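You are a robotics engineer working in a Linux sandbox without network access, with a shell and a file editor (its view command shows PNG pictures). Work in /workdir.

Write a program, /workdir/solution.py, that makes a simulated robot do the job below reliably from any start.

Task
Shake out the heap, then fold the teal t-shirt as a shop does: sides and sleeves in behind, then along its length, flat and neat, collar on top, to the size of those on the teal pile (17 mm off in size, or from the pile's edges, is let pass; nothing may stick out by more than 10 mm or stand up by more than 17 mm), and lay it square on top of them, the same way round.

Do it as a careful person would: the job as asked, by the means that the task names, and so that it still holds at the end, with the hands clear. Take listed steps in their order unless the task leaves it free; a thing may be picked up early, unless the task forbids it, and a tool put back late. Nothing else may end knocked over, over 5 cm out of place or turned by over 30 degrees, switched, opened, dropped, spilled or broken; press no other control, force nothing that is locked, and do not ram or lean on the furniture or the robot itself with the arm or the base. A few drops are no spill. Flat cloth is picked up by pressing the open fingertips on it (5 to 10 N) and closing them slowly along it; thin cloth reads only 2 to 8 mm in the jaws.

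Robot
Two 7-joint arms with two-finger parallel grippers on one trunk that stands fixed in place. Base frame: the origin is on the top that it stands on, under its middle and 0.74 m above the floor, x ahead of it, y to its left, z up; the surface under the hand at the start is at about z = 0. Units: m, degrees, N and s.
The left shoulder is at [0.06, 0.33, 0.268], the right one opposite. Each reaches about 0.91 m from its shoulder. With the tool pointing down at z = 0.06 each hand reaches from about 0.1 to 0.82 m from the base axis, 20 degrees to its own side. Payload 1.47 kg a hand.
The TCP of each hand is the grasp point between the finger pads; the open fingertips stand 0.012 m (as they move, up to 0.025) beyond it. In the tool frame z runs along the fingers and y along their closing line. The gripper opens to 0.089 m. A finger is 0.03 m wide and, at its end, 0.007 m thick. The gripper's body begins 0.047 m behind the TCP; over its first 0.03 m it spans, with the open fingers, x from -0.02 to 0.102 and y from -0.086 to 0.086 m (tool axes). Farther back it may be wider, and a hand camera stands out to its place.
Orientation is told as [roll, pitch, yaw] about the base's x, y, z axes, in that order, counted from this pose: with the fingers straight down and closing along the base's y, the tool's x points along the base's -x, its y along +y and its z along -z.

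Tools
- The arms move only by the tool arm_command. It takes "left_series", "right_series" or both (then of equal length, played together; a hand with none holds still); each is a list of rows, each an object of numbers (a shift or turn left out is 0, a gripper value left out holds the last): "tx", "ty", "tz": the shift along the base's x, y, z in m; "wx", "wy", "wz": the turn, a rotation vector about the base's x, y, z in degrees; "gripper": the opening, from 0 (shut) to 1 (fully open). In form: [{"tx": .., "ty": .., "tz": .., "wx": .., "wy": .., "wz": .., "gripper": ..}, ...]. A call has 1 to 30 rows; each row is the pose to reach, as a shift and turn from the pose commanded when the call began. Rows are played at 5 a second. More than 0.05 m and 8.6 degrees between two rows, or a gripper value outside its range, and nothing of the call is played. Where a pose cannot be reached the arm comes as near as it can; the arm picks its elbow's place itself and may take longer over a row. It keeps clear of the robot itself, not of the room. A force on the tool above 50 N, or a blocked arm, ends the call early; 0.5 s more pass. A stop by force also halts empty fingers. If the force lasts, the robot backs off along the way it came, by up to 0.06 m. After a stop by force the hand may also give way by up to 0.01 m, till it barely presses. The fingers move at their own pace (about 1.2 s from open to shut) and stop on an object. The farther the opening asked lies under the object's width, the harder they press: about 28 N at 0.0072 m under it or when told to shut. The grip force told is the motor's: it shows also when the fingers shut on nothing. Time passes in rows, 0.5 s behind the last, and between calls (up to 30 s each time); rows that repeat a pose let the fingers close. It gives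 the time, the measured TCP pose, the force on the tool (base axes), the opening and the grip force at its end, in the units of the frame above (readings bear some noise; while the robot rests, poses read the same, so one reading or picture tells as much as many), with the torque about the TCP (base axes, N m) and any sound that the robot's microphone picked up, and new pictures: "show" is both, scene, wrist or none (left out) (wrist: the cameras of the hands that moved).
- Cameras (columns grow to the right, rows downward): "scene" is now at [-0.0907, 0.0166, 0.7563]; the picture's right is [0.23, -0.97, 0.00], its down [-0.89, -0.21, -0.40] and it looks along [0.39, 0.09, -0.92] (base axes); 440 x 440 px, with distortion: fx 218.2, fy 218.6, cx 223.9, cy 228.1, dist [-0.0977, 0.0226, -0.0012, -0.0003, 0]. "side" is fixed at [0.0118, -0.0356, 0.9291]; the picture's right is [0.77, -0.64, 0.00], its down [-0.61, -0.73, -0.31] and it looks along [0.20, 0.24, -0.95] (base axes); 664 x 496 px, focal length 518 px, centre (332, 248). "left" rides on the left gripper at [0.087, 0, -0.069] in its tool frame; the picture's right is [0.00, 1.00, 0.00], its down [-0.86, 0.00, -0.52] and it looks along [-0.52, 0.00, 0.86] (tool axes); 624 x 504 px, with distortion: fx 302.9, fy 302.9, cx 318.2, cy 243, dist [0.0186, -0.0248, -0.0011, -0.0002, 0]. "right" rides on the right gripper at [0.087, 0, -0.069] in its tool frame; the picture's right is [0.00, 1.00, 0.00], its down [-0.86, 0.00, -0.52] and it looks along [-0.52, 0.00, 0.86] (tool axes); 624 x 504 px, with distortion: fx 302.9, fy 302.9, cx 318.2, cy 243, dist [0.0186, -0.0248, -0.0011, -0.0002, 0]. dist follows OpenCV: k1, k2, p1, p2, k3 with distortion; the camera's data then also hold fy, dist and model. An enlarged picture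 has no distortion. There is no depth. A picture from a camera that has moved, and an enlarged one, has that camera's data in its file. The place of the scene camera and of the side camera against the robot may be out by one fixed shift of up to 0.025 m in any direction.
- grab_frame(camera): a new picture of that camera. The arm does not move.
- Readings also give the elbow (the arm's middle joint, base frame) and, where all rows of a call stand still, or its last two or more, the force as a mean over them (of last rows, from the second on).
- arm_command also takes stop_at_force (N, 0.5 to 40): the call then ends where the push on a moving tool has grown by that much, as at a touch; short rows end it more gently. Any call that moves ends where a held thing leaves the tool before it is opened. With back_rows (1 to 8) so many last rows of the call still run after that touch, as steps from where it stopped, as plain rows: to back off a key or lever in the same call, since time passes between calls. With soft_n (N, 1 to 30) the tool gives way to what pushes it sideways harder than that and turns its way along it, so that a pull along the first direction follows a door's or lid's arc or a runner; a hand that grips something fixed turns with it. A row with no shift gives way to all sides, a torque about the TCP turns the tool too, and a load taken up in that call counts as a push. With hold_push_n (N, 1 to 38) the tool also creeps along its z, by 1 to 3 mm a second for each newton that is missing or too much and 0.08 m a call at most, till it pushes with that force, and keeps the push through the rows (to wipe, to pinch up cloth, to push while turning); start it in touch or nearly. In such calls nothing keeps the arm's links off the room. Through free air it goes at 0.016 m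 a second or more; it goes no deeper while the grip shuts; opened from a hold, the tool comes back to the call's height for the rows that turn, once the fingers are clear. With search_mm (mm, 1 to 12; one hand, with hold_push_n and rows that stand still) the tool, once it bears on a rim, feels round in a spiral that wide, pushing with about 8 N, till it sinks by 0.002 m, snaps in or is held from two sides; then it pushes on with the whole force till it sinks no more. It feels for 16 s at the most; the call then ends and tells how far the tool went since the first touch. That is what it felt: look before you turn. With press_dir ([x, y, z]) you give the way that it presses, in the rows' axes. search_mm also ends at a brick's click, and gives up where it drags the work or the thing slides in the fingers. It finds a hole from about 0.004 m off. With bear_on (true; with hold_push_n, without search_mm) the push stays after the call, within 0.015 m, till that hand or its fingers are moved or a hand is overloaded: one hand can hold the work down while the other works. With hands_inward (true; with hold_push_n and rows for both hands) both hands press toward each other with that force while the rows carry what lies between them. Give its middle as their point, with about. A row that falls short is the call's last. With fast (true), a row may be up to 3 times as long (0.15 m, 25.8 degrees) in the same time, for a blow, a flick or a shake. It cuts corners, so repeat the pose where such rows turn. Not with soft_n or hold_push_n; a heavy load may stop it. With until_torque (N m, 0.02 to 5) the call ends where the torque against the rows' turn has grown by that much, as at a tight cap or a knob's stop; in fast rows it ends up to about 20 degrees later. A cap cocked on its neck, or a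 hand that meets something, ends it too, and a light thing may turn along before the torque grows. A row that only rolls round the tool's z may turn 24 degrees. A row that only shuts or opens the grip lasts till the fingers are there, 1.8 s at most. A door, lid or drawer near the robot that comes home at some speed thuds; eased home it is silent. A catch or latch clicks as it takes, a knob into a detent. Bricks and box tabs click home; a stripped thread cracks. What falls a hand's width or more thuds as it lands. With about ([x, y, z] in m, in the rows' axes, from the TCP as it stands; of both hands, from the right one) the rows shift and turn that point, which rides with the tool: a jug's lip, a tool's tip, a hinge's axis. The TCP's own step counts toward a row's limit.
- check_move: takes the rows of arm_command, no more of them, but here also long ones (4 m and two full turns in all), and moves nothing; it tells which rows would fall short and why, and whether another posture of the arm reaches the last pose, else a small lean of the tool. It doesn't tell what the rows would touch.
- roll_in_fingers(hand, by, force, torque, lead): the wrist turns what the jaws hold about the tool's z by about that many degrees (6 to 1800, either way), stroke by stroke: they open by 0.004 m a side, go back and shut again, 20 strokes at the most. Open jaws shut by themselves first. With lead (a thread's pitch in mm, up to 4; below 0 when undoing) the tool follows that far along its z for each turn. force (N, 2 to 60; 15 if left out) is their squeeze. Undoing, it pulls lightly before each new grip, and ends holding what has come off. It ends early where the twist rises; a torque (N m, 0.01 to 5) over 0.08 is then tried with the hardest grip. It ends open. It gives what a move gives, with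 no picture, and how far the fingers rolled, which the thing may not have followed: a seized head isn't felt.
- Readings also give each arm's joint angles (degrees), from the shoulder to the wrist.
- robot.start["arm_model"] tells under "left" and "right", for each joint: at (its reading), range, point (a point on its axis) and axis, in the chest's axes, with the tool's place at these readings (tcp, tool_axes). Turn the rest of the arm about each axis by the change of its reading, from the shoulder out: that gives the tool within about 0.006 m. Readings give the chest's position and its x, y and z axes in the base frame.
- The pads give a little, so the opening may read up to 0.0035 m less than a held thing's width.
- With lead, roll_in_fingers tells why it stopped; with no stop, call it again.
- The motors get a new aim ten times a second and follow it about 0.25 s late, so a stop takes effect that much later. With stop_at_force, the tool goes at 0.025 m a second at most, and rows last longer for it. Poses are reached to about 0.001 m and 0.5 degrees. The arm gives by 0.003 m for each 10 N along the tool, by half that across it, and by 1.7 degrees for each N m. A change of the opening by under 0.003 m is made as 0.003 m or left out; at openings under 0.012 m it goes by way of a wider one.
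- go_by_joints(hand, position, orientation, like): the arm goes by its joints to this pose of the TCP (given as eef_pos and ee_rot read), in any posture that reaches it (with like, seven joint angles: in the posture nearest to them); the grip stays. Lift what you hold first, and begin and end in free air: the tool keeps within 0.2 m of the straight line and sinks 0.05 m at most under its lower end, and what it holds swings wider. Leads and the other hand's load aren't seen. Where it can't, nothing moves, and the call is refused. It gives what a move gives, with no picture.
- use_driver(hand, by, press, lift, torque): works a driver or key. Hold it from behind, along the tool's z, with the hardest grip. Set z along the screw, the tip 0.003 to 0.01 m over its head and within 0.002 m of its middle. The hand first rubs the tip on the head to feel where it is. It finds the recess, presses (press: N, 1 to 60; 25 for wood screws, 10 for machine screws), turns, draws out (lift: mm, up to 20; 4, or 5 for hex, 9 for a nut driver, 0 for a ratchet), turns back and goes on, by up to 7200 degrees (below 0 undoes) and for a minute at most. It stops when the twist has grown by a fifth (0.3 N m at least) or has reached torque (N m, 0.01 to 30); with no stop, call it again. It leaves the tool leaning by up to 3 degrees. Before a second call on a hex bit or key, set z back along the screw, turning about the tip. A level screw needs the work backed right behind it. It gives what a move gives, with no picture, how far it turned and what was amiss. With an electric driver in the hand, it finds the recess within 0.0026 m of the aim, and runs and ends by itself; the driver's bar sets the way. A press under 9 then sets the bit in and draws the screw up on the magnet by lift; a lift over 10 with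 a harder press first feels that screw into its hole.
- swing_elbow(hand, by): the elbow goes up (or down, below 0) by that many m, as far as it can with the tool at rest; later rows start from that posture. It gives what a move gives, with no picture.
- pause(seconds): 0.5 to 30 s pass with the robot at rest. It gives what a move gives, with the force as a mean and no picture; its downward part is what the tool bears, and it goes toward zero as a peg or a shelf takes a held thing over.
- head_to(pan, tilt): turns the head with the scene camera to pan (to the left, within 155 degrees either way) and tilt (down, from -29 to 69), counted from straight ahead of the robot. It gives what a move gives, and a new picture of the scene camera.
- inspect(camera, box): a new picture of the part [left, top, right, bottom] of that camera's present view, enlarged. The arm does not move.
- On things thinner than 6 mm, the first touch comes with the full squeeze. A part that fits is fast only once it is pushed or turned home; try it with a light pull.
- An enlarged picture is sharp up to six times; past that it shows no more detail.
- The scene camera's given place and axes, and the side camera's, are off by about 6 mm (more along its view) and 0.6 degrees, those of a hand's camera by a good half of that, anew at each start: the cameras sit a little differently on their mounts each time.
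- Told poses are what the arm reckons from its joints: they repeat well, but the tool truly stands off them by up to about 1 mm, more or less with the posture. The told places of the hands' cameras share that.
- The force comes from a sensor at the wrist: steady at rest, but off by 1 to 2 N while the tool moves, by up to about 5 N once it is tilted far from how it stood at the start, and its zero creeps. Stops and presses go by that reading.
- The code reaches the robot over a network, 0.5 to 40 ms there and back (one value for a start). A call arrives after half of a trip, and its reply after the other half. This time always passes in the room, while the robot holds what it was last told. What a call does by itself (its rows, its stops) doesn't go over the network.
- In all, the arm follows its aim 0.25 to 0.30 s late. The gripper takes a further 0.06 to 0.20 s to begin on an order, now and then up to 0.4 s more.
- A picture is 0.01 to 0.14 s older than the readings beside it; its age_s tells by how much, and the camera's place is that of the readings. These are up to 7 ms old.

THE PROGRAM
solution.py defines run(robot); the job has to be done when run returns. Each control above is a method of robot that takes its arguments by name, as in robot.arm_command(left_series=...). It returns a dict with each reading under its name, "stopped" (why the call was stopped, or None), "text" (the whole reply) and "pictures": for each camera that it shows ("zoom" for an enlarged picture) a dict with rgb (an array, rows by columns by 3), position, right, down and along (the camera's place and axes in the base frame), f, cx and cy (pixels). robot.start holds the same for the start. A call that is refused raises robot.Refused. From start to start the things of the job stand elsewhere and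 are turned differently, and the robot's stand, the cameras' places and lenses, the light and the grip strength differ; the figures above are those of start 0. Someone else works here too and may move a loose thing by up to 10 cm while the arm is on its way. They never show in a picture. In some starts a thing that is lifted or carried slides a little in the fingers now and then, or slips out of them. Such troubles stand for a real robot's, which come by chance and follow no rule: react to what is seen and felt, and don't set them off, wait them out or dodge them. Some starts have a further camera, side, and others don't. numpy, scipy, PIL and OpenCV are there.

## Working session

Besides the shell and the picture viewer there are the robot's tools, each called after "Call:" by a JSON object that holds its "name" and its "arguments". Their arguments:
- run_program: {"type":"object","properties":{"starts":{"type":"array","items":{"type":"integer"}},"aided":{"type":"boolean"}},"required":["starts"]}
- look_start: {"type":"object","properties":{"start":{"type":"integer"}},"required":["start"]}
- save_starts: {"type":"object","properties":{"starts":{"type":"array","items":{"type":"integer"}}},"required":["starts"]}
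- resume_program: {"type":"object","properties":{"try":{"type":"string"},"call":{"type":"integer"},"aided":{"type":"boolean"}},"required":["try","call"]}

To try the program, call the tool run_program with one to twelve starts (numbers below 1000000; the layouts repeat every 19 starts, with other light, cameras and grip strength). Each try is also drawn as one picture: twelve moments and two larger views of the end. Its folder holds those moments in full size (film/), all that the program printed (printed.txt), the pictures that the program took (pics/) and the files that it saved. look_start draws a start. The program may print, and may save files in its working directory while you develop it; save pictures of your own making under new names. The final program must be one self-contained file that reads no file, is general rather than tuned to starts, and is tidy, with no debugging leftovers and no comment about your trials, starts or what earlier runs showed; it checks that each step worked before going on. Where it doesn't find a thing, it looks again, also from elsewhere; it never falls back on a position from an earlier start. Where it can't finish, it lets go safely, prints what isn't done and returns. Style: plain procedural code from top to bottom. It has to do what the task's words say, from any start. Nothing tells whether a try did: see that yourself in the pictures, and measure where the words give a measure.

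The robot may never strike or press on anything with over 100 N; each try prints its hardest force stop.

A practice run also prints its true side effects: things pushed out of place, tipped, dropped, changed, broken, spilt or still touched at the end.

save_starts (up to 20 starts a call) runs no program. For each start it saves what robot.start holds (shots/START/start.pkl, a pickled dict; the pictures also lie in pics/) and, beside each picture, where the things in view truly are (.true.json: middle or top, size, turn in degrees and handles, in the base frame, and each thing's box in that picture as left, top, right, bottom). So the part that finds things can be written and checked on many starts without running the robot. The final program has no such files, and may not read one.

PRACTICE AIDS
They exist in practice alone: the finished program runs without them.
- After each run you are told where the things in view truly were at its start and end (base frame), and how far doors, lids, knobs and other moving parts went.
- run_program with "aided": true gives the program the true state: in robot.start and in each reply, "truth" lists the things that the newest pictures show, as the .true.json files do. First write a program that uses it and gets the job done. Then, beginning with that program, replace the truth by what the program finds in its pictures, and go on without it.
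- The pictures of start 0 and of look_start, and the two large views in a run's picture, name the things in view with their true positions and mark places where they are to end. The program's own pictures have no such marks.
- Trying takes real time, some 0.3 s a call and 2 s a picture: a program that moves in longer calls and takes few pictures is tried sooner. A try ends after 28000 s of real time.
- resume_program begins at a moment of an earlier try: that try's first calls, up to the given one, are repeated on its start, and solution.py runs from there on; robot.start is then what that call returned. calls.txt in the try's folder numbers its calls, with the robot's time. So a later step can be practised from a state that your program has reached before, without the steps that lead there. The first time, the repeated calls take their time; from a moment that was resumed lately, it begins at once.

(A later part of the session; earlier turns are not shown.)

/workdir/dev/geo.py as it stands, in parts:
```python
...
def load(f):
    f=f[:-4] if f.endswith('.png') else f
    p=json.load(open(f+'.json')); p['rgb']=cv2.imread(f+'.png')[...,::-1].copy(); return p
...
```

```bash
cd /workdir; cat src/x_debug.py src/x_see.py src/x_first.py src/t.py
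```

```text
import time, traceback


def log(*a):
    with open('log.txt', 'a') as f:
        print(*a, file=f)


def remark(r):
    keys = ('time', 'left_', 'right_', 'chest', 'head pan', 'pictures')
    x = ' / '.join(l for l in r['text'].split('\n') if not l.startswith(keys) and 'joints allow' not in l and 'so far' not in l)
    if x:
        log('   >>', r['time'], x[:300])


def tell(tag, hands=HANDS):
    r = S['last']
    log(tag, 't', r['time'], 'real %.0f' % (time.time() - S['t0']), *[
        f"| {h[0]} {np.round(r[h+'_eef_pos'],3).tolist()} F{r[h+'_wrist_force']} gap {r[h+'_finger_gap']} q{[int(a) for a in r[h+'_joint angles']]}" for h in hands])


def snap(robot, cam, box=None, say=True):
    r = robot.grab_frame(camera=cam) if box is None else robot.inspect(camera=cam, box=box)
    for t in r.get('truth', []) or []:
        if t['name'].startswith('folded') and t['centre'][2] > 0.02:
            S['pile'] = t; log('    pile', t['centre'], t['yaw'])
        if t['name'] == 'teal t-shirt':
            S['tee'] = t
            if say:
                log('    truth', {k: v for k, v in t.items() if k not in ('name', 'box')})
    return r


def save(name, im):
    S['n'] = S.get('n', 0) + 1
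    cv2.imwrite('m%02d_%s.png' % (S['n'], name), im)


def closeup(robot, h, name):
    pic = robot.grab_frame(camera=h)['pictures'][h]
    u, v = project(pic, measured(h)[0] + 0.02 * measured(h)[1][:, 2]).astype(int)
    save(name, pic['rgb'][max(v - 130, 0):v + 70, max(u - 150, 0):u + 150, ::-1])


STARTS = {0: 0.3728, 1: 0.3552, 2: 0.3408, 3: 0.3995, 4: 0.3771, 5: 0.3693, 6: 0.4629, 7: 0.3525, 8: 0.3837, 9: 0.3892, 10: 0.3426, 11: 0.3935, 12: 0.3476, 13: 0.4137, 14: 0.477, 15: 0.4228, 16: 0.4168, 17: 0.3526, 18: 0.3707}


def which(robot):
    x = robot.start['left_eef_pos'][0]
    return min(STARTS, key=lambda k: abs(STARTS[k] - x))


def begin(robot, A=True):
    S.update(aim={}, t0=time.time(), model=robot.start.get('arm_model'), chest=robot.start['chest position'])
    take_reading(robot.start, HANDS)
    S['walls'] = [(np.array([1., 0]), 0.73, True), (np.array([0, -1.]), 0.53, False)] if A else [(np.array([-.747, .664]), .417, True), (np.array([.664, .747]), 1.06, False)]
    S['rest'] = {'left': 30.0, 'right': -5.0}


def run(robot):
    try:
        trial(robot)
    except Exception:
        log(traceback.format_exc())


# ---- seeing
RES = 0.002
X0, Y0, NX, NY = 1.15, 1.1, 750, 900
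GRID = np.stack(np.meshgrid(X0 - RES * np.arange(NX), Y0 - RES * np.arange(NY), indexing='ij'), -1)


def to_px(p):
    p = np.asarray(p, float)
    return np.stack([(Y0 - p[..., 1]) / RES, (X0 - p[..., 0]) / RES], -1)


def to_xy(c):
    c = np.asarray(c, float)
    return np.stack([X0 - RES * c[..., 1], Y0 - RES * c[..., 0]], -1)


def project(pic, P):
    d = np.asarray(P, float) - pic['position']
    z = d @ pic['along']
    x, y = d @ pic['right'] / np.maximum(z, 1e-3), d @ pic['down'] / np.maximum(z, 1e-3)
    r2 = x * x + y * y
    if pic.get('dist') is not None:
        k1, k2, p1, p2, k3 = pic['dist']
        s = 1 + k1 * r2 + k2 * r2 ** 2 + k3 * r2 ** 3
        x, y = x * s + 2 * p1 * x * y + p2 * (r2 + 2 * x * x), y * s + p1 * (r2 + 2 * y * y) + 2 * p2 * x * y
    uv = np.stack([pic['f'] * x + pic['cx'], pic.get('fy', pic['f']) * y + pic['cy']], -1)
    return np.where(((z < 0.01) | (r2 > 2.6))[..., None], -1e4, uv)


def warp(pic, image, z=0.0):
    uv = project(pic, np.dstack([GRID, np.full((NX, NY), z)])).astype(np.float32)
    return cv2.remap(image, uv[..., 0], uv[..., 1], cv2.INTER_LINEAR)


def tealness(rgb):
    r, g, b = cv2.GaussianBlur(rgb.astype(np.float32), (0, 0), 0.8).transpose(2, 0, 1)
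    return (np.minimum(g, 1.25 * b) - r) / (g + r + 20)


def outline(mask, near=None):
    m = cv2.morphologyEx(mask.astype(np.uint8), cv2.MORPH_OPEN, np.ones((3, 3), np.uint8))
    cs = [c for c in cv2.findContours(m, cv2.RETR_EXTERNAL, cv2.CHAIN_APPROX_NONE)[0] if cv2.contourArea(c) * RES ** 2 > 0.005]
    if not cs:
        return None
    c = max(cs, key=lambda c: cv2.pointPolygonTest(c, tuple(map(float, to_px(near))), True))
    return to_xy(c[:, 0])


def look(robot, h, near, name, z=0.002):
    pic = snap(robot, h)['pictures'][h]
    t = warp(pic, tealness(pic['rgb']), z)
    c = outline(t > 0.06, near)
    im = warp(pic, pic['rgb'], z)[..., ::-1].copy()
    if c is not None:
        m = to_px((c.max(0) + c.min(0)) / 2).astype(int)
        for p in S.get('tee', {}).get('own_corners', []):
            cv2.circle(im, tuple(map(int, np.round(to_px(p[:2])))), 1, (0, 0, 255), -1)
        im = np.pad(im, ((200, 200), (200, 200), (0, 0)))[m[1] + 40:m[1] + 360, m[0] + 40:m[0] + 360]
    save(name, im)
    return c





def best_spot(h, xy, z, along):
    return postures(h, np.array([[xy[0], xy[1], z, along, 0, 0]]), 1)[0][0][0]


def held(m, d, w, z, cams):
    return {h: free_stance(h, m + s * w * d, z, cams[h]) for h, s in zip(HANDS, (1, -1))}


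def overview(robot, C, name):
    travel(robot, {'left': view_stance('left', C + [0, -0.02], cam=-20, ahead=0.22), 'right': resting('right')}, FULL)
    return look(robot, 'left', C, name)


def end_of(o, p, toward):
    q = o[norm(o - p) < 0.035].mean(0); d = normed(toward - q)
    return q + 0.006 * d, d


def first_lay(robot, way):
    t = [x for x in robot.start['truth'] if x['name'] == 'teal t-shirt'][0]
    c = np.array(t['centre'][:2]); A = c[0] < 0.3
    C = np.array([0.42, 0.0]); EY = np.array([0, 1.0])
    jump(robot, 'right', resting('right'))
    jump(robot, 'left', view_stance('left', c, 0.42, 15, cam=-60 if A else None, ahead=-0.1))
    o = look(robot, 'left', c, 'heap'); c = (o.max(0) + o.min(0)) / 2
    D = norm(o[:, None] - o[None]); i, j = np.unravel_index(D.argmax(), D.shape)
    q, d = end_of(o, max((o[i], o[j]), key=lambda p: norm(p - BASE['right'])), c)
    V = best_spot('left', q, 0.005, angle(d))
    pinch(robot, {'left': V}, 0.03)
    goal = np.array([0.52, 0.3])
    glide(robot, {'left': raised(V, 0.035) - np.r_[0.03 * d, 0, 0, 0, 0]}, {'left': free_stance('left', goal, 0.06, V[3])})
    glide(robot, {'right': view_stance('right', c + 0.3 * (goal - c), 0.42, 31, ahead=0.1), 'gap': FULL}); tell('dragged')
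    o = look(robot, 'right', (c + goal) / 2, 'dragged')
    q, d = end_of(o, o[norm(o - goal).argmax()], goal)
    pinch(robot, {'right': best_spot('right', q, 0.004, angle(d))}, 0.03)
    aim = S['aim']
    turn = wrap(90 - angle(aim['left'] - aim['right']))
    cams = {}
    for h, s in zip(HANDS, (1, -1)):
        az = angle(C + s * 0.2 * EY - BASE[h]); cams[h] = az + np.clip(wrap(aim[h][3] + turn - az), -110, 110)
    w = min(norm(aim['left'][:2] - aim['right'][:2]) / 2, 0.19); H = 0.40
    glide(robot, {h: raised(aim[h], 0.05) for h in HANDS}, held(C, EY, w, 0.25, cams), held(C, EY, w, H, cams)); tell('up')
    f = 0
    while w < 0.3 and f < 1.6:
        w += 0.02 if f < 0.5 else 0.01
        glide(robot, held(C, EY, w, H, cams))
        f = (force('right')[1] - force('left')[1]) / 2
    w -= 0.006; log('stretch', round(w, 3), f)
    top = held(C, EY, w, H, cams); low = {h: V + [0.02, 0, -0.09, 0, 0, 0] for h, V in top.items()}
    glide(robot, low, top, low, top, step=0.14, turn=24, fast=True); tell('shaken')
    a, b = np.array([[0.15, 0], [0.50, 0]]) if way > 0 else np.array([[0.69, 0], [0.35, 0]])
    L = 0.33
    glide(robot, held(a, EY, w, 0.37, cams))
    glide(robot, *[held(a + (b - a) * k, EY, w, z, cams) for k, z in ((0.15, L - 0.03), (0.45, 0.55 * L), (0.8, 0.12 * L), (1, 0.006))], step=0.04); tell('laid')
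    grip(robot, HANDS, 0.03)
    return C, overview(robot, C, 'first')


def frame():
    a, b = [np.array(p[:2]) for p in S['tee']['own_corners'][:2]]
    m = (a + b) / 2; e = left_of(normed(a - b))
    e = e * np.sign((np.array(S['tee']['centre'][:2]) - m) @ e)
    return m, e, left_of(e)


def arc(p, q, along, z0, z1, rise, tip, n):
    f = np.linspace(0, 1, n); u = normed(q - p); r = norm(q - p) / 2
    return np.array([np.r_[p + u * r * (1 - np.cos(np.pi * k)), z0 + (z1 - z0) * k + rise * r * np.sin(np.pi * k), along, -u * tip * k] for k in f])


def turn_over(robot, name, jobs, gap=0.024, push=5.0, rise=0.6, tip=0.0, open_to=0.02, wipe=0.025, up=0.0, peek=True):
    """jobs: (from, to, fingers' width direction, z0, z1)"""
    room, ways = share_out([arc(*j, rise, tip, 5) for j in jobs])
    log(name, 'room', round(room, 3), {h: (np.round(V[0]).tolist()[3:], np.round(V[-1]).tolist()[3:]) for h, V in ways.items()})
    pinch(robot, {h: V[0] for h, V in ways.items()}, gap, push)
    n = int(max(norm(j[1] - j[0]) for j in jobs) / 0.02) + 4
    rows, U = {}, {}
    for h, V in ways.items():
        j = min(jobs, key=lambda j: norm(j[0] - V[0, :2]))
        rows[h] = arc(*j, rise, 0, n); rows[h][:, 3:] = np.linspace(V[0, 3:], V[-1, 3:], n); U[h] = np.r_[normed(j[1] - j[0]), 0, 0, 0, 0]
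    first = list(ways)[0]
    if peek: closeup(robot, first, name + '_a')
    glide(robot, *[{h: V[i] for h, V in rows.items()} for i in range(1, n)]); tell('over', list(ways))
    if peek: closeup(robot, first, name + '_b')
    drop = open_to / 2 * np.sin(np.radians(tip))
    end = {h: raised(V[-1], drop) for h, V in rows.items()}
    glide(robot, dict(end, gap=open_to, rows=3))
    if peek: closeup(robot, first, name + '_c')
    glide(robot, dict({h: raised(V + wipe * U[h], up) for h, V in end.items()}, rows=2), {h: raised(V + (wipe + 0.005) * U[h], 0.04) for h, V in end.items()})


def flap(robot, C, inset=0.006, t=0.085, extra=0.008, **kw):
    m, e, d = frame(); N = np.array(S['tee']['neck'][:2])
    drop = np.interp(t, [0.065, 0.13], [0.012, 0.043]) + inset
    jobs = [(N + drop * e + sg * t * d, m + (0.43 - drop + extra) * e + sg * t * d, angle(d), 0.008, 0.004) for sg in (1, -1)]
    turn_over(robot, 'flap', jobs, **kw)
    return overview(robot, C, 'flap')


def side(robot, C, o, fr, sg, inset=0.006, z1=0.008, yt=False, **kw):
    m, e, d = fr; d = d * sg
    st = np.stack([(o - m) @ e, (o - m) @ d], 1)
    tip_ = st[st[:, 1].argmax()]
    q = st[(st[:, 1] > tip_[1] - 0.02)].mean(0); q[1] = tip_[1] - 0.008 - inset
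    F = 0.089
    jobs = [(m + s * e + t * d, m + s * e + (2 * F - t) * d, angle(d if yt else e), 0.004, z) for (s, t), z in ((q, z1), ((0.018, 0.160 - inset), 0.008))]
    turn_over(robot, 'side', jobs, **kw)
    return overview(robot, C, 'side')


def length(robot, C, o, fr, inset=0.006, t=0.06, **kw):
    m, e, d = fr
    st = np.stack([(o - m) @ e, (o - m) @ d], 1)
    hem = st[st[:, 0] < 0.1]; mid = (hem[:, 1].max() + hem[:, 1].min()) / 2
    s0 = np.median(st[(st[:, 0] < 0.1) & (abs(st[:, 1] - mid) < 0.07), 0]); s1 = st[:, 0].max()
    log('strip', round(s0, 3), round(s1, 3), 'width', round(np.ptp(hem[:, 1]), 3), round(np.ptp(st[:, 1]), 3))
    target = s1 - (2 * 0.229 - (s1 - s0)) - 0.012 - inset
    jobs = [(m + (s0 + inset) * e + (mid + sg * t) * d, m + target * e + (mid + sg * t) * d, angle(d), 0.008, 0.016) for sg in (1, -1)]
    turn_over(robot, 'len', jobs, **kw)
    return overview(robot, C, 'len')


def package(o, e):
    """Middle of the fold edge and the package's axis, from its outline."""
    (cx, cy), size, a = cv2.minAreaRect((o * 1000).astype(np.float32))
    a = min((a + 90 * k for k in range(4)), key=lambda b: abs(wrap(b - angle(e))))
    e = unit(a); d = left_of(e); s = o @ e; t = o @ d
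    low = s < s.min() + 0.1; mid = (t[low].max() + t[low].min()) / 2
    s0 = np.median(s[low & (abs(t - mid) < 0.05)])
    log('package', round(s.max() - s0, 3), round(np.ptp(t), 3), a)
    return s0 * e + mid * d, e, s.max() - s0


def pile_view(robot, P, name):
    travel(robot, {'left': view_stance('left', P, 0.36, 12, ahead=-0.25)}, FULL)
    return look(robot, 'left', P, name, z=0.06)


def carry(robot, o, e, P, yaw, gap=0.05, inset=0.002, tip=0.0, push=6.0, wipe=0.02, ahead=0.0):
    F, e, L = package(o, e); c = unit(yaw + 90)
    G = P - (L / 2 - 0.022) * c
    side = 1 if abs(wrap(yaw + 180 - angle(G - BASE['left']))) < 90 else -1
    cam1 = yaw + 90 + 90 * side; cam0 = angle(-e) + 90 * side
    leans = np.arange(0, -41, -5.)
    ends = np.array([stance('left', G, 0.052, cam1, a * unit(cam1) + tip * c) for a in leans])
    k = np.argmin(-leans * 2e-4 + np.maximum(0.02 - slack('left', ends), 0)); end = ends[k]; lean = leans[k]
    log('carry lean', lean, slack('left', end))
    V = stance('left', F + inset * e, 0.005, cam0, lean * unit(cam0))
    pinch(robot, {'left': V}, gap, push); closeup(robot, 'left', 'carry_a')
    up = [V + np.r_[e * L * a, L * b, 0, 0, 0] for a, b in ((0.05, 0.2), (0.3, 0.62), (0.5, 1.0), (0.4, 1.3))]
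    glide(robot, *[{'left': U} for U in up], step=0.035); tell('lifted', ['left'])
    pic = snap(robot, 'scene')['pictures']['scene']; save('hang', pic['rgb'][..., ::-1])
    top = stance('left', G + (L + ahead) * c, 0.042 + L + 0.05, cam1, lean * unit(cam1)); log('top', top, slack('left', top))
    W = round_base('left', S['aim']['left'], top, np.linspace(0, 1, 7)[1:]); W[:, 4:] = lean * unit(W[:, 3]); log(np.round(slack('left', W), 3))
    glide(robot, *[{'left': U} for U in W], step=0.035); tell('above', ['left'])
    top = S['aim']['left']; end[3] = top[3] + wrap(end[3] - top[3])
    way = []
    for a, b in ((0.0, 1.0), (0.2, 0.8), (0.55, 0.42), (0.85, 0.12), (1, 0)):
        U = top + a * (end - top); U[2] = end[2] + b * (L - 0.015); way.append(U)
    log('slack', np.round(slack('left', np.array(way)), 3))
    glide(robot, *[{'left': U} for U in way], step=0.025); tell('down', ['left']); closeup(robot, 'left', 'carry_b')
    drop = 0.018 * np.sin(np.radians(tip))
    glide(robot, {'left': raised(end, drop), 'gap': 0.036, 'rows': 4}); closeup(robot, 'left', 'carry_c')
    back = np.r_[-c, 0, 0, 0, 0]
    glide(robot, {'left': raised(end + wipe * back, drop + 0.004), 'rows': 3}); closeup(robot, 'left', 'carry_d')
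    glide(robot, {'left': raised(end + (wipe + 0.005) * back, 0.06)})


def stereo(robot, P, cam, name, z0=0.0, h='left', height=0.3):
    pics = []
    for k in (-1, 1):
        V = view_stance(h, P + k * 0.035 * unit(cam + 90), height + z0, 15, cam=cam, ahead=-0.2)
        travel(robot, {h: V}, FULL)
        pics.append(snap(robot, h, say=k > 0)['pictures'][h])
    g = np.arange(0.15, -0.15, -0.001)
    G = np.stack(np.meshgrid(P[0] + g, P[1] + g, indexing='ij'), -1)
    fine = []
    for p in pics:
        y = np.log(p['rgb'].astype(np.float32).mean(2) + 5)
        fine.append(cv2.GaussianBlur(y, (0, 0), 0.8) - cv2.GaussianBlur(y, (0, 0), 3))
    zs = np.arange(-0.006, 0.066, 0.0015) + z0; sc = []
    blur = lambda a: cv2.GaussianBlur(a, (0, 0), 4)
    for z in zs:
        w = []
        for p, y in zip(pics, fine):
            uv = project(p, np.dstack([G, np.full(G.shape[:2], z)])).astype(np.float32)
            w.append(cv2.remap(y, uv[..., 0], uv[..., 1], cv2.INTER_LINEAR))
        sc.append(blur(w[0] * w[1]) / np.sqrt(blur(w[0] ** 2) * blur(w[1] ** 2) + 1e-12))
    H = zs[np.argmax(sc, 0)] - z0
    uv = project(pics[0], np.dstack([G, cv2.medianBlur(H.astype(np.float32), 5) * 0 + z0 + 0.02])).astype(np.float32)
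    rgb = cv2.remap(pics[0]['rgb'], uv[..., 0], uv[..., 1], cv2.INTER_LINEAR)
    col = cv2.applyColorMap(np.clip(H / 0.05 * 255, 0, 255).astype('u1'), cv2.COLORMAP_JET)
    col[tealness(rgb) < 0.06] //= 4
    save(name, np.hstack([rgb[..., ::-1], col]))


def pats(robot, h, points, cam, z, up=0.05, gap=0.02):
    legs = []
    for p in points:
        V = free_stance(h, p, z, cam)
        legs += [{h: raised(V, up)}, {h: raised(V, 0.02)}, {h: V}, {h: V}, {h: raised(V, up - 0.006)}, {h: raised(V, up)}]
    travel(robot, {h: raised(legs[0][h], 0.02)}, gap)
    glide(robot, *legs[:4]); tell('pat', [h])
    glide(robot, *legs[4:])


def tow(robot, edge, head0, L, P, head1, half, gap=0.04, inset=0.0, push=6.0, wipe=0.015, tip=0.0, over=0.02, side=1, a=0.15, b=0.15, run=0.12, lean=-15):
    """edge: middle of the leading edge; head0: the way it faces; L: length behind it; half: pile's half length."""
    u0, u1 = unit(head0), unit(head1); bite = gap / 2 + inset; arm = 0.7 * L - inset
    cam0 = head0 - 90 * side
    V = stance('left', edge - inset * u0, 0.004, cam0, lean * unit(cam0))
    pinch(robot, {'left': V}, gap, push)
    A = V[:2] - arm * u0; G = P + (L / 2 - bite + 0.005 - arm) * u1; D = G - run * u1
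    f = np.linspace(0, 1, 60)[:, None]
    path = (1 - f) ** 3 * A + 3 * f * (1 - f) ** 2 * (A + a * u0) + 3 * f * f * (1 - f) * (D - b * u1) + f ** 3 * D
    path = np.vstack([path, np.linspace(D, G, 12)[1:]])
    tan = normed(np.gradient(path, axis=0)); hitch = path + arm * tan
    s = np.r_[0, np.cumsum(norm(np.diff(hitch, axis=0)))]
    head = np.unwrap(angle(tan), period=360); cam = V[3] + head - head[0]
    on = s[np.argmax((np.abs((hitch - P) @ u1) < half + 0.03) & (np.abs((hitch - P) @ left_of(u1)) < 0.15))]
    z = np.interp(s, [0, 0.03, on - 0.06, on, s[-1] - 0.04, s[-1]], [0.004, 0.012, 0.012, 0.042 + over, 0.042 + over, 0.05])
    way = np.c_[hitch, z, cam, lean * unit(cam) - tip * np.minimum(s / 0.1, 1)[:, None] * tan]
    n = int(s[-1] / 0.025); way = np.stack([np.interp(np.linspace(0, s[-1], n), s, w) for w in way.T], 1)
    log('cams', np.round(way[::3, 3]), 'slack', np.round(slack('left', way[::3]), 3), 'xmax', way[:, 0].max())
    glide(robot, *[{'left': U} for U in way[1:]]); tell('down', ['left']); closeup(robot, 'left', 'carry_b')
    end = way[-1]; drop = 0.015 * np.sin(np.radians(tip)); back = np.r_[u1, 0, 0, 0, 0]
    glide(robot, {'left': raised(end, drop), 'gap': 0.03, 'rows': 4}, {'left': raised(end + wipe * back, drop + 0.004), 'rows': 3}, {'left': raised(end + (wipe + 0.005) * back, 0.06)})


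def trial(robot):
    begin(robot)
    t = [x for x in robot.start['truth'] if x['name'] == 'teal t-shirt'][0]
    C = np.array(t['centre'][:2])
    k = 12 if C[0] < 0.4 else 13
    P, yaw, e = (np.array([0.135, 0.53]), -90, np.array([-1., 0])) if k == 12 else (np.array([0.101, 0.552]), -75, np.array([1., 0]))
    travel(robot, {'right': resting('right')})
    pats(robot, 'left', [C + [a, b * s] for a, s in ((0.07, 1), (0.0, -1), (-0.07, 1)) for b in (-0.055, 0, 0.055)], 0, 0.003)
    stereo(robot, C, -20, 'patted')
    o = look(robot, 'left', C, 'pack', z=0.015)
    F, e, L = package(o, e)
    if k == 13:
        tow(robot, F, angle(-e), L, P, yaw - 90, 0.115, a=0.1, b=0.2, tip=15)
    else:
        d = -left_of(e); W = 0.18
        tow(robot, F + L / 2 * e + W / 2 * d, angle(d), W, P, yaw - 90, 0.115, a=0.2, b=0.15, tip=15)
    stereo(robot, P, 70, 'piled', z0=0.042)
    tell('end')
```

View /workdir/start0/pics/000_side.png

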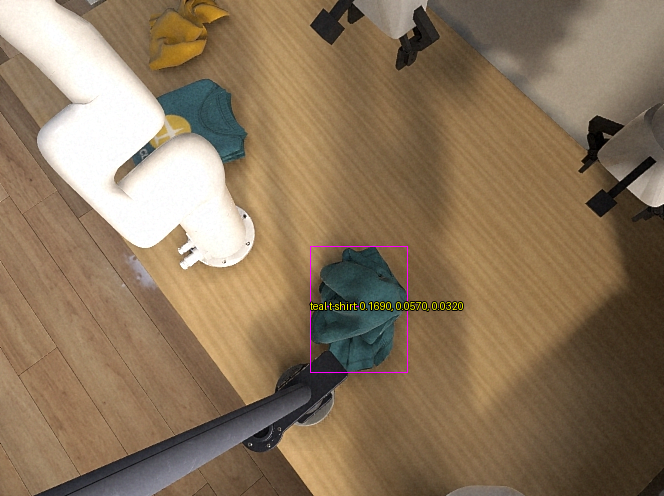

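```bash
cd /workdir; ls runs; cat shots/0/pics/*scene*.true.json | head -80; ls shots/0 shots/0/pics; cat dev/sheet.py dev/mont.py dev/fake.py
```

```text
002_start4
003_start0
004_start0
004_start1
005_start0
005_start1
005_start2
005_start3
006_start0
006_start1
006_start10
006_start2
006_start3
006_start5
007_start0
007_start10
007_start13
007_start14
007_start3
007_start5
007_start6
007_start9
008_start0
008_start10
008_start13
008_start14
008_start3
008_start5
008_start6
008_start9
009_start0
009_start10
009_start11
009_start12
009_start13
009_start14
009_start3
009_start5
009_start6
009_start9
010_start12
011_start13
012_start12
013_start13
014_start12
015_start13
{"time_s": 0.0, "things": [{"name": "teal t-shirt", "centre": [0.169, 0.057, 0.032], "corners": [[0.052, 0.009, 0.008], [0.125, -0.041, 0.002], [0.269, 0.128, 0.004], [0.22, 0.158, 0.004]], "top_z": 0.111, "own_corners": [[0.165, 0.136, 0.001], [0.174, 0.064, 0.001], [0.071, 0.008, 0.001], [0.246, 0.112, 0.001]], "lies_open": 0.2, "neck": [0.147, -0.027, 0.005], "box": [196, 218, 250, 274]}]}shots/0:
pics
start.pkl

shots/0/pics:
000_left.json
000_left.png
000_left.true.json
000_right.json
000_right.png
000_right.true.json
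000_scene.json
000_scene.png
000_scene.true.json
000_side.json
000_side.png
000_side.true.json
import sys,glob,cv2,numpy as np,re
run,starts,pat,H=sys.argv[1],sys.argv[2].split(','),sys.argv[3],int(sys.argv[4])
per=int(sys.argv[5]) if len(sys.argv)>5 else 1
rows=[]
for s in starts:
    fs=[f for f in sorted(glob.glob(f'/workdir/runs/{run}_start{s}/m*.png')) if re.search(pat,f.split('/')[-1][4:-4])]
    ims=[]
    for f in fs:
        im=cv2.imread(f); im=cv2.resize(im,(im.shape[1]*H//im.shape[0],H),interpolation=cv2.INTER_AREA)
        im=np.clip(im*min(2.0,125/np.median(im.max(2))),0,255).astype('u1')
        cv2.putText(im,s+' '+f.split('/')[-1][4:-4],(2,12),0,.45,(0,0,255),1); ims.append(im)
    rows.append(np.hstack(ims) if ims else np.zeros((H,10,3),'u1'))
W=max(r.shape[1] for r in rows); rows=[np.pad(r,((0,0),(0,W-r.shape[1]),(0,0))) for r in rows]
while len(rows)%per: rows.append(rows[0]*0)
cv2.imwrite('/tmp/a.png',np.vstack([np.hstack(rows[i:i+per]) for i in range(0,len(rows),per)]))
import sys,cv2,numpy as np,glob
# usage: mont.py height cols files...
H=int(sys.argv[1]);C=int(sys.argv[2]);fs=sys.argv[3:]
ims=[]
for f in fs:
    x=cv2.imread(f); x=cv2.resize(x,(int(x.shape[1]*H/x.shape[0]),H),interpolation=cv2.INTER_AREA)
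    t=f.split('/'); cv2.putText(x,(t[1][-9:]+' ' if len(t)>2 else '')+t[-1][:-4],(3,14),0,.5,(0,0,255),1); ims.append(x)
rows=[np.hstack(ims[i:i+C]) for i in range(0,len(ims),C)]
W=max(r.shape[1] for r in rows)
cv2.imwrite('/tmp/a.png',np.vstack([np.pad(r,((0,0),(0,W-r.shape[1]),(0,0))) for r in rows]))
"""Kinematics-free stand-in robot to catch Python errors before a real run."""
import pickle, numpy as np, os, sys
from scipy.spatial.transform import Rotation as Rot
DOWN=np.diag([-1.,1,-1])
class Fake:
    class Refused(Exception): pass
    def __init__(s,k):
        s.start=pickle.load(open(f'/workdir/shots/{k}/start.pkl','rb')); s.r=dict(s.start); s.t=0
        s.start['truth']=[{'name':'teal t-shirt','centre':[0.169,0.057,0.03],'own_corners':[[.6,.16,0],[.6,-.16,0],[.3,.2,0],[.3,-.2,0]],'neck':[.42,0,0]}]
    def rep(s): s.r=dict(s.r,time=round(s.t,1),text='',stopped=None); return s.r
    def arm_command(s,fast=False,**kw):
        s.r=dict(s.r)
        for h in('left','right'):
            rows=kw.get(h+'_series')
            if not rows: continue
            assert len(rows)<=30
            a=np.array([[r.get(k,0) for k in('tx','ty','tz','wx','wy','wz')] for r in rows]); b=np.vstack([np.zeros(6),a]); m=3 if fast else 1
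            assert np.linalg.norm(np.diff(b[:,:3],axis=0),axis=1).max()<=0.05*m,('step',np.linalg.norm(np.diff(b[:,:3],axis=0),axis=1).max())
            R=Rot.from_rotvec(b[:,3:],degrees=True); assert np.degrees((R[1:]*R[:-1].inv()).magnitude()).max()<=8.6*m,'turn'
            s.r[h+'_eef_pos']=list(np.array(s.r[h+'_eef_pos'])+a[-1,:3])
            s.r[h+'_ee_rot']=list((R[-1]*Rot.from_euler('xyz',s.r[h+'_ee_rot'],degrees=True)).as_euler('xyz',degrees=True))
            s.r[h+'_wrist_force']=[0,2*(h=='right')-1.,5. if s.r[h+'_eef_pos'][2]<0.034 else 0.]
            n=len(rows)
        s.t+=n*.2+.5
        return s.rep()
    def go_by_joints(s,hand,position,orientation,like=None):
        s.r=dict(s.r); s.r[hand+'_eef_pos']=position; s.r[hand+'_ee_rot']=orientation; s.t+=3; return s.rep()
    def grab_frame(s,camera):
        sys.path.insert(0,'/workdir/dev'); import geo
        p=geo.load('/workdir/runs/008_start6/pics/038_left.png')
        for k in('position','right','down','along'): p[k]=np.array(p[k])
        return dict(s.rep(),pictures={camera:p},truth=[dict(s.start['truth'][0],centre=[.41,0,0])])
    def head_to(s,**k): return s.rep()
if __name__=='__main__':
    os.makedirs('/tmp/fk',exist_ok=True); os.chdir('/tmp/fk'); os.system('rm -f *')
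    g={}; exec(open('/workdir/solution.py').read(),g); g['run'](Fake(int(sys.argv[1]))); print(open('log.txt').read())
```

```bash
cd /workdir; for r in 010_start12 011_start13 012_start12 013_start13 014_start12 015_start13; do echo $r: $(ls runs/$r | tr '\n' ' '); done; python3 - <<'E'
import json,glob
for k in range(19):
    out={}
    for f in glob.glob(f'shots/{k}/pics/*.true.json'):
        for t in json.load(open(f))['things']:
            out[t['name']+str(round(t['centre'][2],2) if t['name'].startswith('fold') else '')]=(t['centre'][:2],t.get('yaw'))
    print(k,{a:b for a,b in out.items()})
E
```

```text
010_start12: calls.txt film film.png log.txt m01_pile.png m02_pack.png m03_carry_a.png m04_hang.png m05_carry_b.png m06_carry_c.png m07_carry_d.png m08_piled.png pics printed.txt solution.py
011_start13: calls.txt film film.png log.txt m01_pile.png m02_pack.png m03_carry_a.png m04_hang.png m05_carry_b.png m06_carry_c.png m07_carry_d.png m08_piled.png pics printed.txt solution.py
012_start12: calls.txt film film.png log.txt m01_before.png m02_patted.png m03_pack.png m04_carry_b.png m05_piled.png pics printed.txt solution.py
013_start13: calls.txt film film.png log.txt m01_before.png m02_patted.png m03_pack.png m04_carry_a.png m05_hang.png m06_carry_b.png m07_carry_c.png m08_carry_d.png m09_piled.png pics printed.txt solution.py
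014_start12: calls.txt film film.png log.txt m01_patted.png m02_pack.png m03_carry_b.png m04_piled.png pics printed.txt solution.py
015_start13: calls.txt film film.png log.txt m01_patted.png m02_pack.png m03_carry_b.png m04_piled.png pics printed.txt solution.py
0 {'teal t-shirt': ([0.169, 0.057], None)}
1 {'teal t-shirt': ([0.485, 0.274], None), 'folded teal t-shirt0.03': ([0.264, -0.012], 64.0), 'folded teal t-shirt0.01': ([0.25, -0.012], 61.0)}
2 {'teal t-shirt': ([0.476, 0.292], None), 'folded teal t-shirt0.03': ([0.222, -0.096], 59.0), 'folded teal t-shirt0.01': ([0.206, -0.097], 57.0)}
3 {'teal t-shirt': ([0.151, 0.063], None), 'folded teal t-shirt0.03': ([0.089, 0.508], -95.0)}
4 {'teal t-shirt': ([0.476, 0.292], None), 'folded teal t-shirt0.03': ([0.273, -0.025], 55.0), 'folded teal t-shirt0.01': ([0.257, -0.026], 52.0)}
5 {'teal t-shirt': ([0.169, 0.057], None)}
6 {'teal t-shirt': ([0.169, 0.057], None)}
7 {'teal t-shirt': ([0.485, 0.274], None), 'folded teal t-shirt0.03': ([0.219, -0.092], 65.0), 'folded teal t-shirt0.01': ([0.206, -0.093], 62.0)}
8 {'teal t-shirt': ([0.485, 0.274], None), 'folded teal t-shirt0.03': ([0.258, -0.039], 30.0), 'folded teal t-shirt0.01': ([0.251, -0.032], 27.0)}
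9 {'teal t-shirt': ([0.169, 0.057], None), 'folded teal t-shirt0.03': ([0.147, 0.539], -71.0), 'folded teal t-shirt0.01': ([0.155, 0.549], -74.0)}
10 {'teal t-shirt': ([0.151, 0.063], None), 'folded teal t-shirt0.03': ([0.14, 0.526], -96.0), 'folded teal t-shirt0.01': ([0.149, 0.524], -98.0)}
11 {'teal t-shirt': ([0.169, 0.057], None), 'folded teal t-shirt0.03': ([0.098, 0.528], -117.0)}
12 {'teal t-shirt': ([0.169, 0.057], None), 'folded teal t-shirt0.03': ([0.135, 0.53], -90.0), 'folded teal t-shirt0.01': ([0.145, 0.533], -92.0)}
13 {'teal t-shirt': ([0.151, 0.063], None)}
14 {'teal t-shirt': ([0.151, 0.063], None), 'folded teal t-shirt0.03': ([0.134, 0.551], -94.0), 'folded teal t-shirt0.01': ([0.144, 0.549], -97.0), 'duster': ([0.281, 0.764], None)}
15 {'teal t-shirt': ([0.169, 0.057], None), 'folded teal t-shirt0.03': ([0.132, 0.504], -84.0), 'folded teal t-shirt0.01': ([0.144, 0.512], -87.0)}
16 {'teal t-shirt': ([0.151, 0.063], None), 'folded teal t-shirt0.03': ([0.104, 0.534], -59.0)}
17 {'teal t-shirt': ([0.151, 0.063], None)}
18 {'teal t-shirt': ([0.169, 0.057], None)}
```

```bash
cd /workdir; python3 dev/mont.py 300 4 runs/010_start12/m02* runs/010_start12/m08* runs/011_start13/m02* runs/011_start13/m08* runs/012_start12/m05* runs/013_start13/m09* ; python3 - <<'E'
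import cv2,numpy as np
def L(f,H=300):
    x=cv2.imread('/workdir/runs/'+f); x=cv2.resize(x,(x.shape[1]*H//x.shape[0],H)); x=np.clip(x*min(2.0,125/np.median(x.max(2))),0,255).astype('u1'); cv2.putText(x,f,(3,14),0,.5,(0,0,255),1); return x
rows=[[ '010_start12/m02_pack.png','010_start12/m08_piled.png','011_start13/m02_pack.png','011_start13/m08_piled.png'],['012_start12/m02_patted.png','012_start12/m05_piled.png'],['013_start13/m02_patted.png','013_start13/m09_piled.png'],['014_start12/m04_piled.png','015_start13/m04_piled.png']]
R=[np.hstack([L(f) for f in r]) for r in rows]
cv2.imwrite('/tmp/a.png',np.vstack(R))
E
```

```text
(no output)
```

View /tmp/a.png

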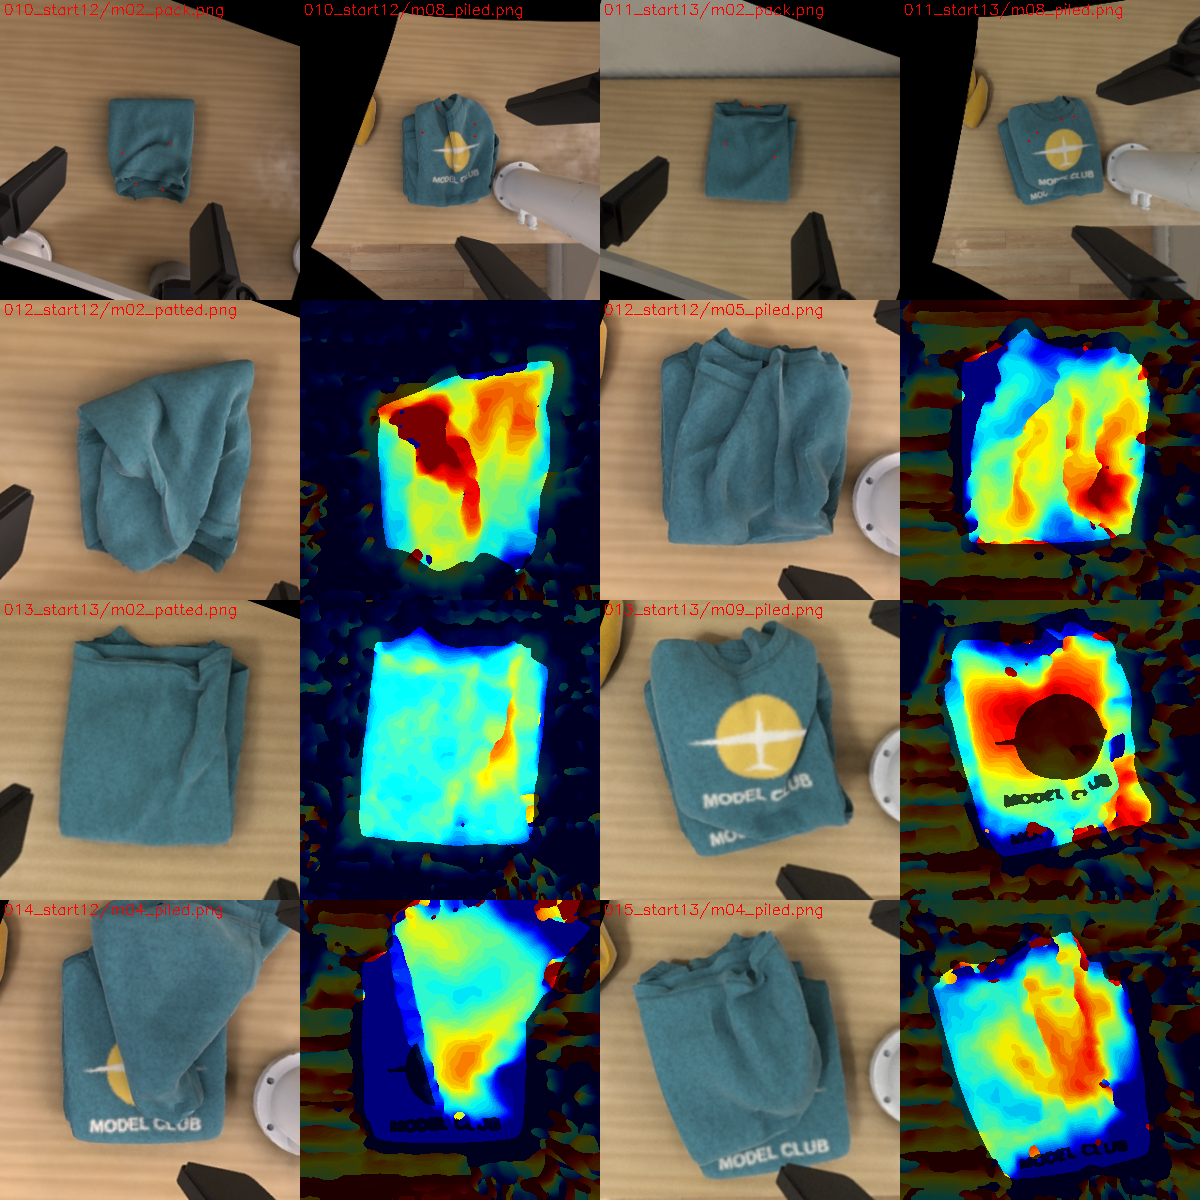

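```bash
cd /workdir; python3 - <<'E'
import cv2,numpy as np
def L(f,H=260):
    x=cv2.imread('/workdir/runs/'+f); x=cv2.resize(x,(x.shape[1]*H//x.shape[0],H)); x=np.clip(x*min(2.0,125/np.median(x.max(2))),0,255).astype('u1'); cv2.putText(x,f,(3,14),0,.5,(0,0,255),1); return x
rows=[[ '010_start12/m03_carry_a.png','010_start12/m04_hang.png','010_start12/m05_carry_b.png','010_start12/m07_carry_d.png'],[ '011_start13/m03_carry_a.png','011_start13/m04_hang.png','011_start13/m05_carry_b.png','011_start13/m07_carry_d.png'],[ '013_start13/m04_carry_a.png','013_start13/m05_hang.png','013_start13/m06_carry_b.png','013_start13/m08_carry_d.png']]
R=[np.hstack([L(f) for f in r]) for r in rows]
cv2.imwrite('/tmp/a.png',np.vstack(R))
E
cat runs/011_start13/log.txt | cut -c1-260; tail -15 runs/011_start13/solution.py; cat runs/013_start13/log.txt | cut -c1-260; tail -12 runs/013_start13/solution.py; ls runs/011_start13/film
```

```text
   travel room -0.012 2
    truth {'centre': [0.558, 0.017, 0.013], 'corners': [[0.463, -0.062, 0.008], [0.633, -0.083, 0.008], [0.672, 0.089, 0.013], [0.473, 0.113, 0.022]], 'top_z': 0.042, 'own_corners': [[0.664, 0.002, 0.009], [0.668, 0.032, 0.005], [0.557, -0.033, 0.015], [0.585,
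    pile [0.101, 0.552, 0.031] -75.0
    truth {'centre': [0.558, 0.017, 0.013], 'corners': [[0.463, -0.062, 0.008], [0.633, -0.083, 0.008], [0.672, 0.089, 0.013], [0.473, 0.113, 0.022]], 'top_z': 0.042, 'own_corners': [[0.664, 0.002, 0.009], [0.668, 0.032, 0.005], [0.557, -0.033, 0.015], [0.585,
package 0.208 0.181 353.9114685058594
carry lean -15.0 0.040320061164526105
   press {'left': (np.float64(0.7), np.float64(0.007))}
   press {'left': (np.float64(3.2), np.float64(0.0038))}
   press {'left': (np.float64(4.4), np.float64(0.0021))}
   press {'left': (np.float64(4.9), np.float64(0.0012))}
pinched t 168.5 real 43 | l [0.472, 0.027, 0.03] F[0.4, -0.4, 7.1] gap 0.0057 q[67, 29, -32, 118, 25, 38, -77]
lifted t 173.2 real 68 | l [0.634, 0.012, 0.313] F[0.2, 0.4, -1.2] gap 0.0053 q[23, 54, 28, 22, -23, 105, -62]
    truth {'centre': [0.638, 0.017, 0.198], 'corners': [[0.583, -0.044, 0.094], [0.651, -0.063, 0.272], [0.695, 0.076, 0.129], [0.634, 0.102, 0.13]], 'top_z': 0.309, 'own_corners': [[0.665, -0.025, 0.079], [0.648, 0.048, 0.108], [0.615, -0.03, 0.174], [0.644, 
top [  0.22254981   0.58456917   0.29967524 105.           0.
   0.        ] 0.11078968291378803
above t 179.8 real 98 | l [0.222, 0.584, 0.325] F[0.5, 0.2, -0.7] gap 0.0044 q[-61, -34, 3, 132, 1, 82, 45]
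slack [0.11  0.07  0.036 0.025 0.04 ]
down t 183.8 real 118 | l [0.019, 0.522, 0.08] F[1.2, -0.1, 0.9] gap 0.0044 q[-75, -32, -52, 166, -5, 57, -9]
   travel room -0.009 2
    truth {'centre': [0.11, 0.534, 0.062], 'corners': [[0.034, 0.592, 0.054], [0.027, 0.442, 0.057], [0.231, 0.479, 0.032], [0.194, 0.636, 0.054]], 'top_z': 0.087, 'own_corners': [[0.144, 0.581, 0.043], [0.172, 0.527, 0.053], [0.125, 0.598, 0.072], [0.178, 0.5
    pile [0.101, 0.552, 0.031] -75.0
end t 189.9 real 135 | l [0.105, 0.571, 0.274] F[0.1, 0.3, -0.8] gap 0.0888 q[-68, -60, -7, 156, -8, 72, 8] | r [0.424, -0.361, 0.225] F[-0.2, 0.4, -0.1] gap 0.0884 q[2, -24, -6, 142, -3, 56, 3]
    return pile_view(robot, P, 'piled')


def trial(robot):
    begin(robot)
    t = [x for x in robot.start['truth'] if x['name'] == 'teal t-shirt'][0]
    C = np.array(t['centre'][:2])
    k = 12 if C[0] < 0.4 else 13 if C[0] > 0.545 else 14
    e, kw = {12: (-1, {}), 13: (1, dict(tip=25)), 14: (1, dict(gap=0.04, inset=0.0))}[k]
    travel(robot, {'right': resting('right'), 'left': view_stance('left', np.array([0.13, 0.53]), 0.36, 12, ahead=-0.25)}, FULL)
    look(robot, 'left', np.array([0.13, 0.53]), 'pile', z=0.042)
    travel(robot, {'left': view_stance('left', C, 0.4, cam=-20, ahead=0.0)}, FULL)
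    o = look(robot, 'left', C, 'pack', z=0.015)
    carry(robot, o, np.array([e, 0.]), np.array(S['pile']['centre'][:2]), S['pile']['yaw'], **kw)
    tell('end')
    truth {'centre': [0.558, 0.017, 0.013], 'corners': [[0.463, -0.062, 0.008], [0.633, -0.083, 0.008], [0.672, 0.089, 0.013], [0.473, 0.113, 0.022]], 'top_z': 0.042, 'own_corners': [[0.664, 0.002, 0.009], [0.668, 0.032, 0.005], [0.557, -0.033, 0.015], [0.585,
pat t 159.3 real 13 | l [0.635, -0.04, 0.037] F[-0.3, 0.8, 6.1] gap 0.0204 q[40, 43, -7, 97, 14, 15, 22]
    truth {'centre': [0.558, 0.012, 0.011], 'corners': [[0.461, -0.065, 0.011], [0.639, -0.085, 0.01], [0.667, 0.09, 0.012], [0.469, 0.108, 0.015]], 'top_z': 0.043, 'own_corners': [[0.664, -0.009, 0.004], [0.664, 0.034, 0.005], [0.561, -0.038, 0.015], [0.587, 
    truth {'centre': [0.558, 0.012, 0.011], 'corners': [[0.461, -0.065, 0.011], [0.639, -0.085, 0.01], [0.667, 0.09, 0.012], [0.469, 0.108, 0.015]], 'top_z': 0.043, 'own_corners': [[0.664, -0.009, 0.004], [0.664, 0.034, 0.005], [0.561, -0.038, 0.015], [0.587, 
package 0.215 0.178 354.1736602783203
carry lean -15.0 0.02927875531920901
   press {'left': (np.float64(1.8), np.float64(0.003))}
   press {'left': (np.float64(4.3), np.float64(0.0005))}
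   press {'left': (np.float64(5.2), np.float64(-0.0005))}
pinched t 183.8 real 99 | l [0.469, 0.033, 0.032] F[0.4, 0.9, 7.7] gap 0.0063 q[44, 28, -4, 111, -14, 48, -45]
lifted t 186.7 real 116 | l [0.552, 0.025, 0.312] F[0.1, 0.2, -1.9] gap 0.0061 q[39, 29, -3, 63, -11, 95, -59]
    truth {'centre': [0.543, 0.027, 0.189], 'corners': [[0.513, 0.093, 0.102], [0.495, -0.04, 0.25], [0.594, -0.048, 0.074], [0.593, 0.109, 0.122]], 'top_z': 0.306, 'own_corners': [[0.585, -0.051, 0.068], [0.563, 0.069, 0.107], [0.519, -0.004, 0.17], [0.553, 0
top [  0.22602165   0.58549945   0.30686387 105.           3.88228568
 -14.48888739] 0.14201396735484703
[0.059 0.064 0.059 0.091 0.148 0.142]
above t 193.2 real 157 | l [0.228, 0.578, 0.334] F[0.4, -0.2, -0.3] gap 0.0053 q[-14, -34, -36, 123, -6, 93, 60]
slack [0.142 0.112 0.072 0.033 0.029]
down t 197.2 real 191 | l [0.021, 0.522, 0.08] F[1.5, 0.0, 1.5] gap 0.0053 q[-52, -60, -72, 164, -42, 71, 28]
   travel room -0.03 2
    pile [0.101, 0.552, 0.031] -75.0
   travel room -0.004 3
    truth {'centre': [0.118, 0.549, 0.062], 'corners': [[0.033, 0.61, 0.052], [0.04, 0.46, 0.078], [0.226, 0.499, 0.044], [0.205, 0.649, 0.048]], 'top_z': 0.094, 'own_corners': [[0.148, 0.57, 0.043], [0.169, 0.522, 0.05], [0.127, 0.613, 0.074], [0.179, 0.529, 
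    pile [0.101, 0.552, 0.031] -75.0
end t 206.2 real 218 | l [0.069, 0.566, 0.252] F[0.2, 0.3, -1.1] gap 0.0888 q[-46, -78, -29, 160, -33, 81, 14] | r [0.425, -0.362, 0.226] F[-0.1, 0.2, -0.2] gap 0.0884 q[2, -24, -6, 141, -3, 56, 3]
    P, yaw, e = (np.array([0.135, 0.53]), -90, np.array([-1., 0])) if k == 12 else (np.array([0.101, 0.552]), -75, np.array([1., 0]))
    travel(robot, {'right': resting('right')})
    stereo(robot, C, -20, 'before')
    pats(robot, 'left', [C + [a, b] for a in (0.07, 0.0, -0.07) for b in (-0.055, 0, 0.055)], 0, 0.003)
    stereo(robot, C, -20, 'patted')
    o = look(robot, 'left', C, 'pack', z=0.015)
    if k == 12:
        drag_on(robot, o, e, P, yaw)
    else:
        carry(robot, o, e, P, yaw, tip=15)
    stereo(robot, P, 70, 'piled', z0=0.042)
    tell('end')
00_0s.png
01_14s.png
02_31s.png
03_42s.png
04_57s.png
05_78s.png
06_91s.png
07_118s.png
08_133s.png
09_149s.png
10_173s.png
11_190s.png
```

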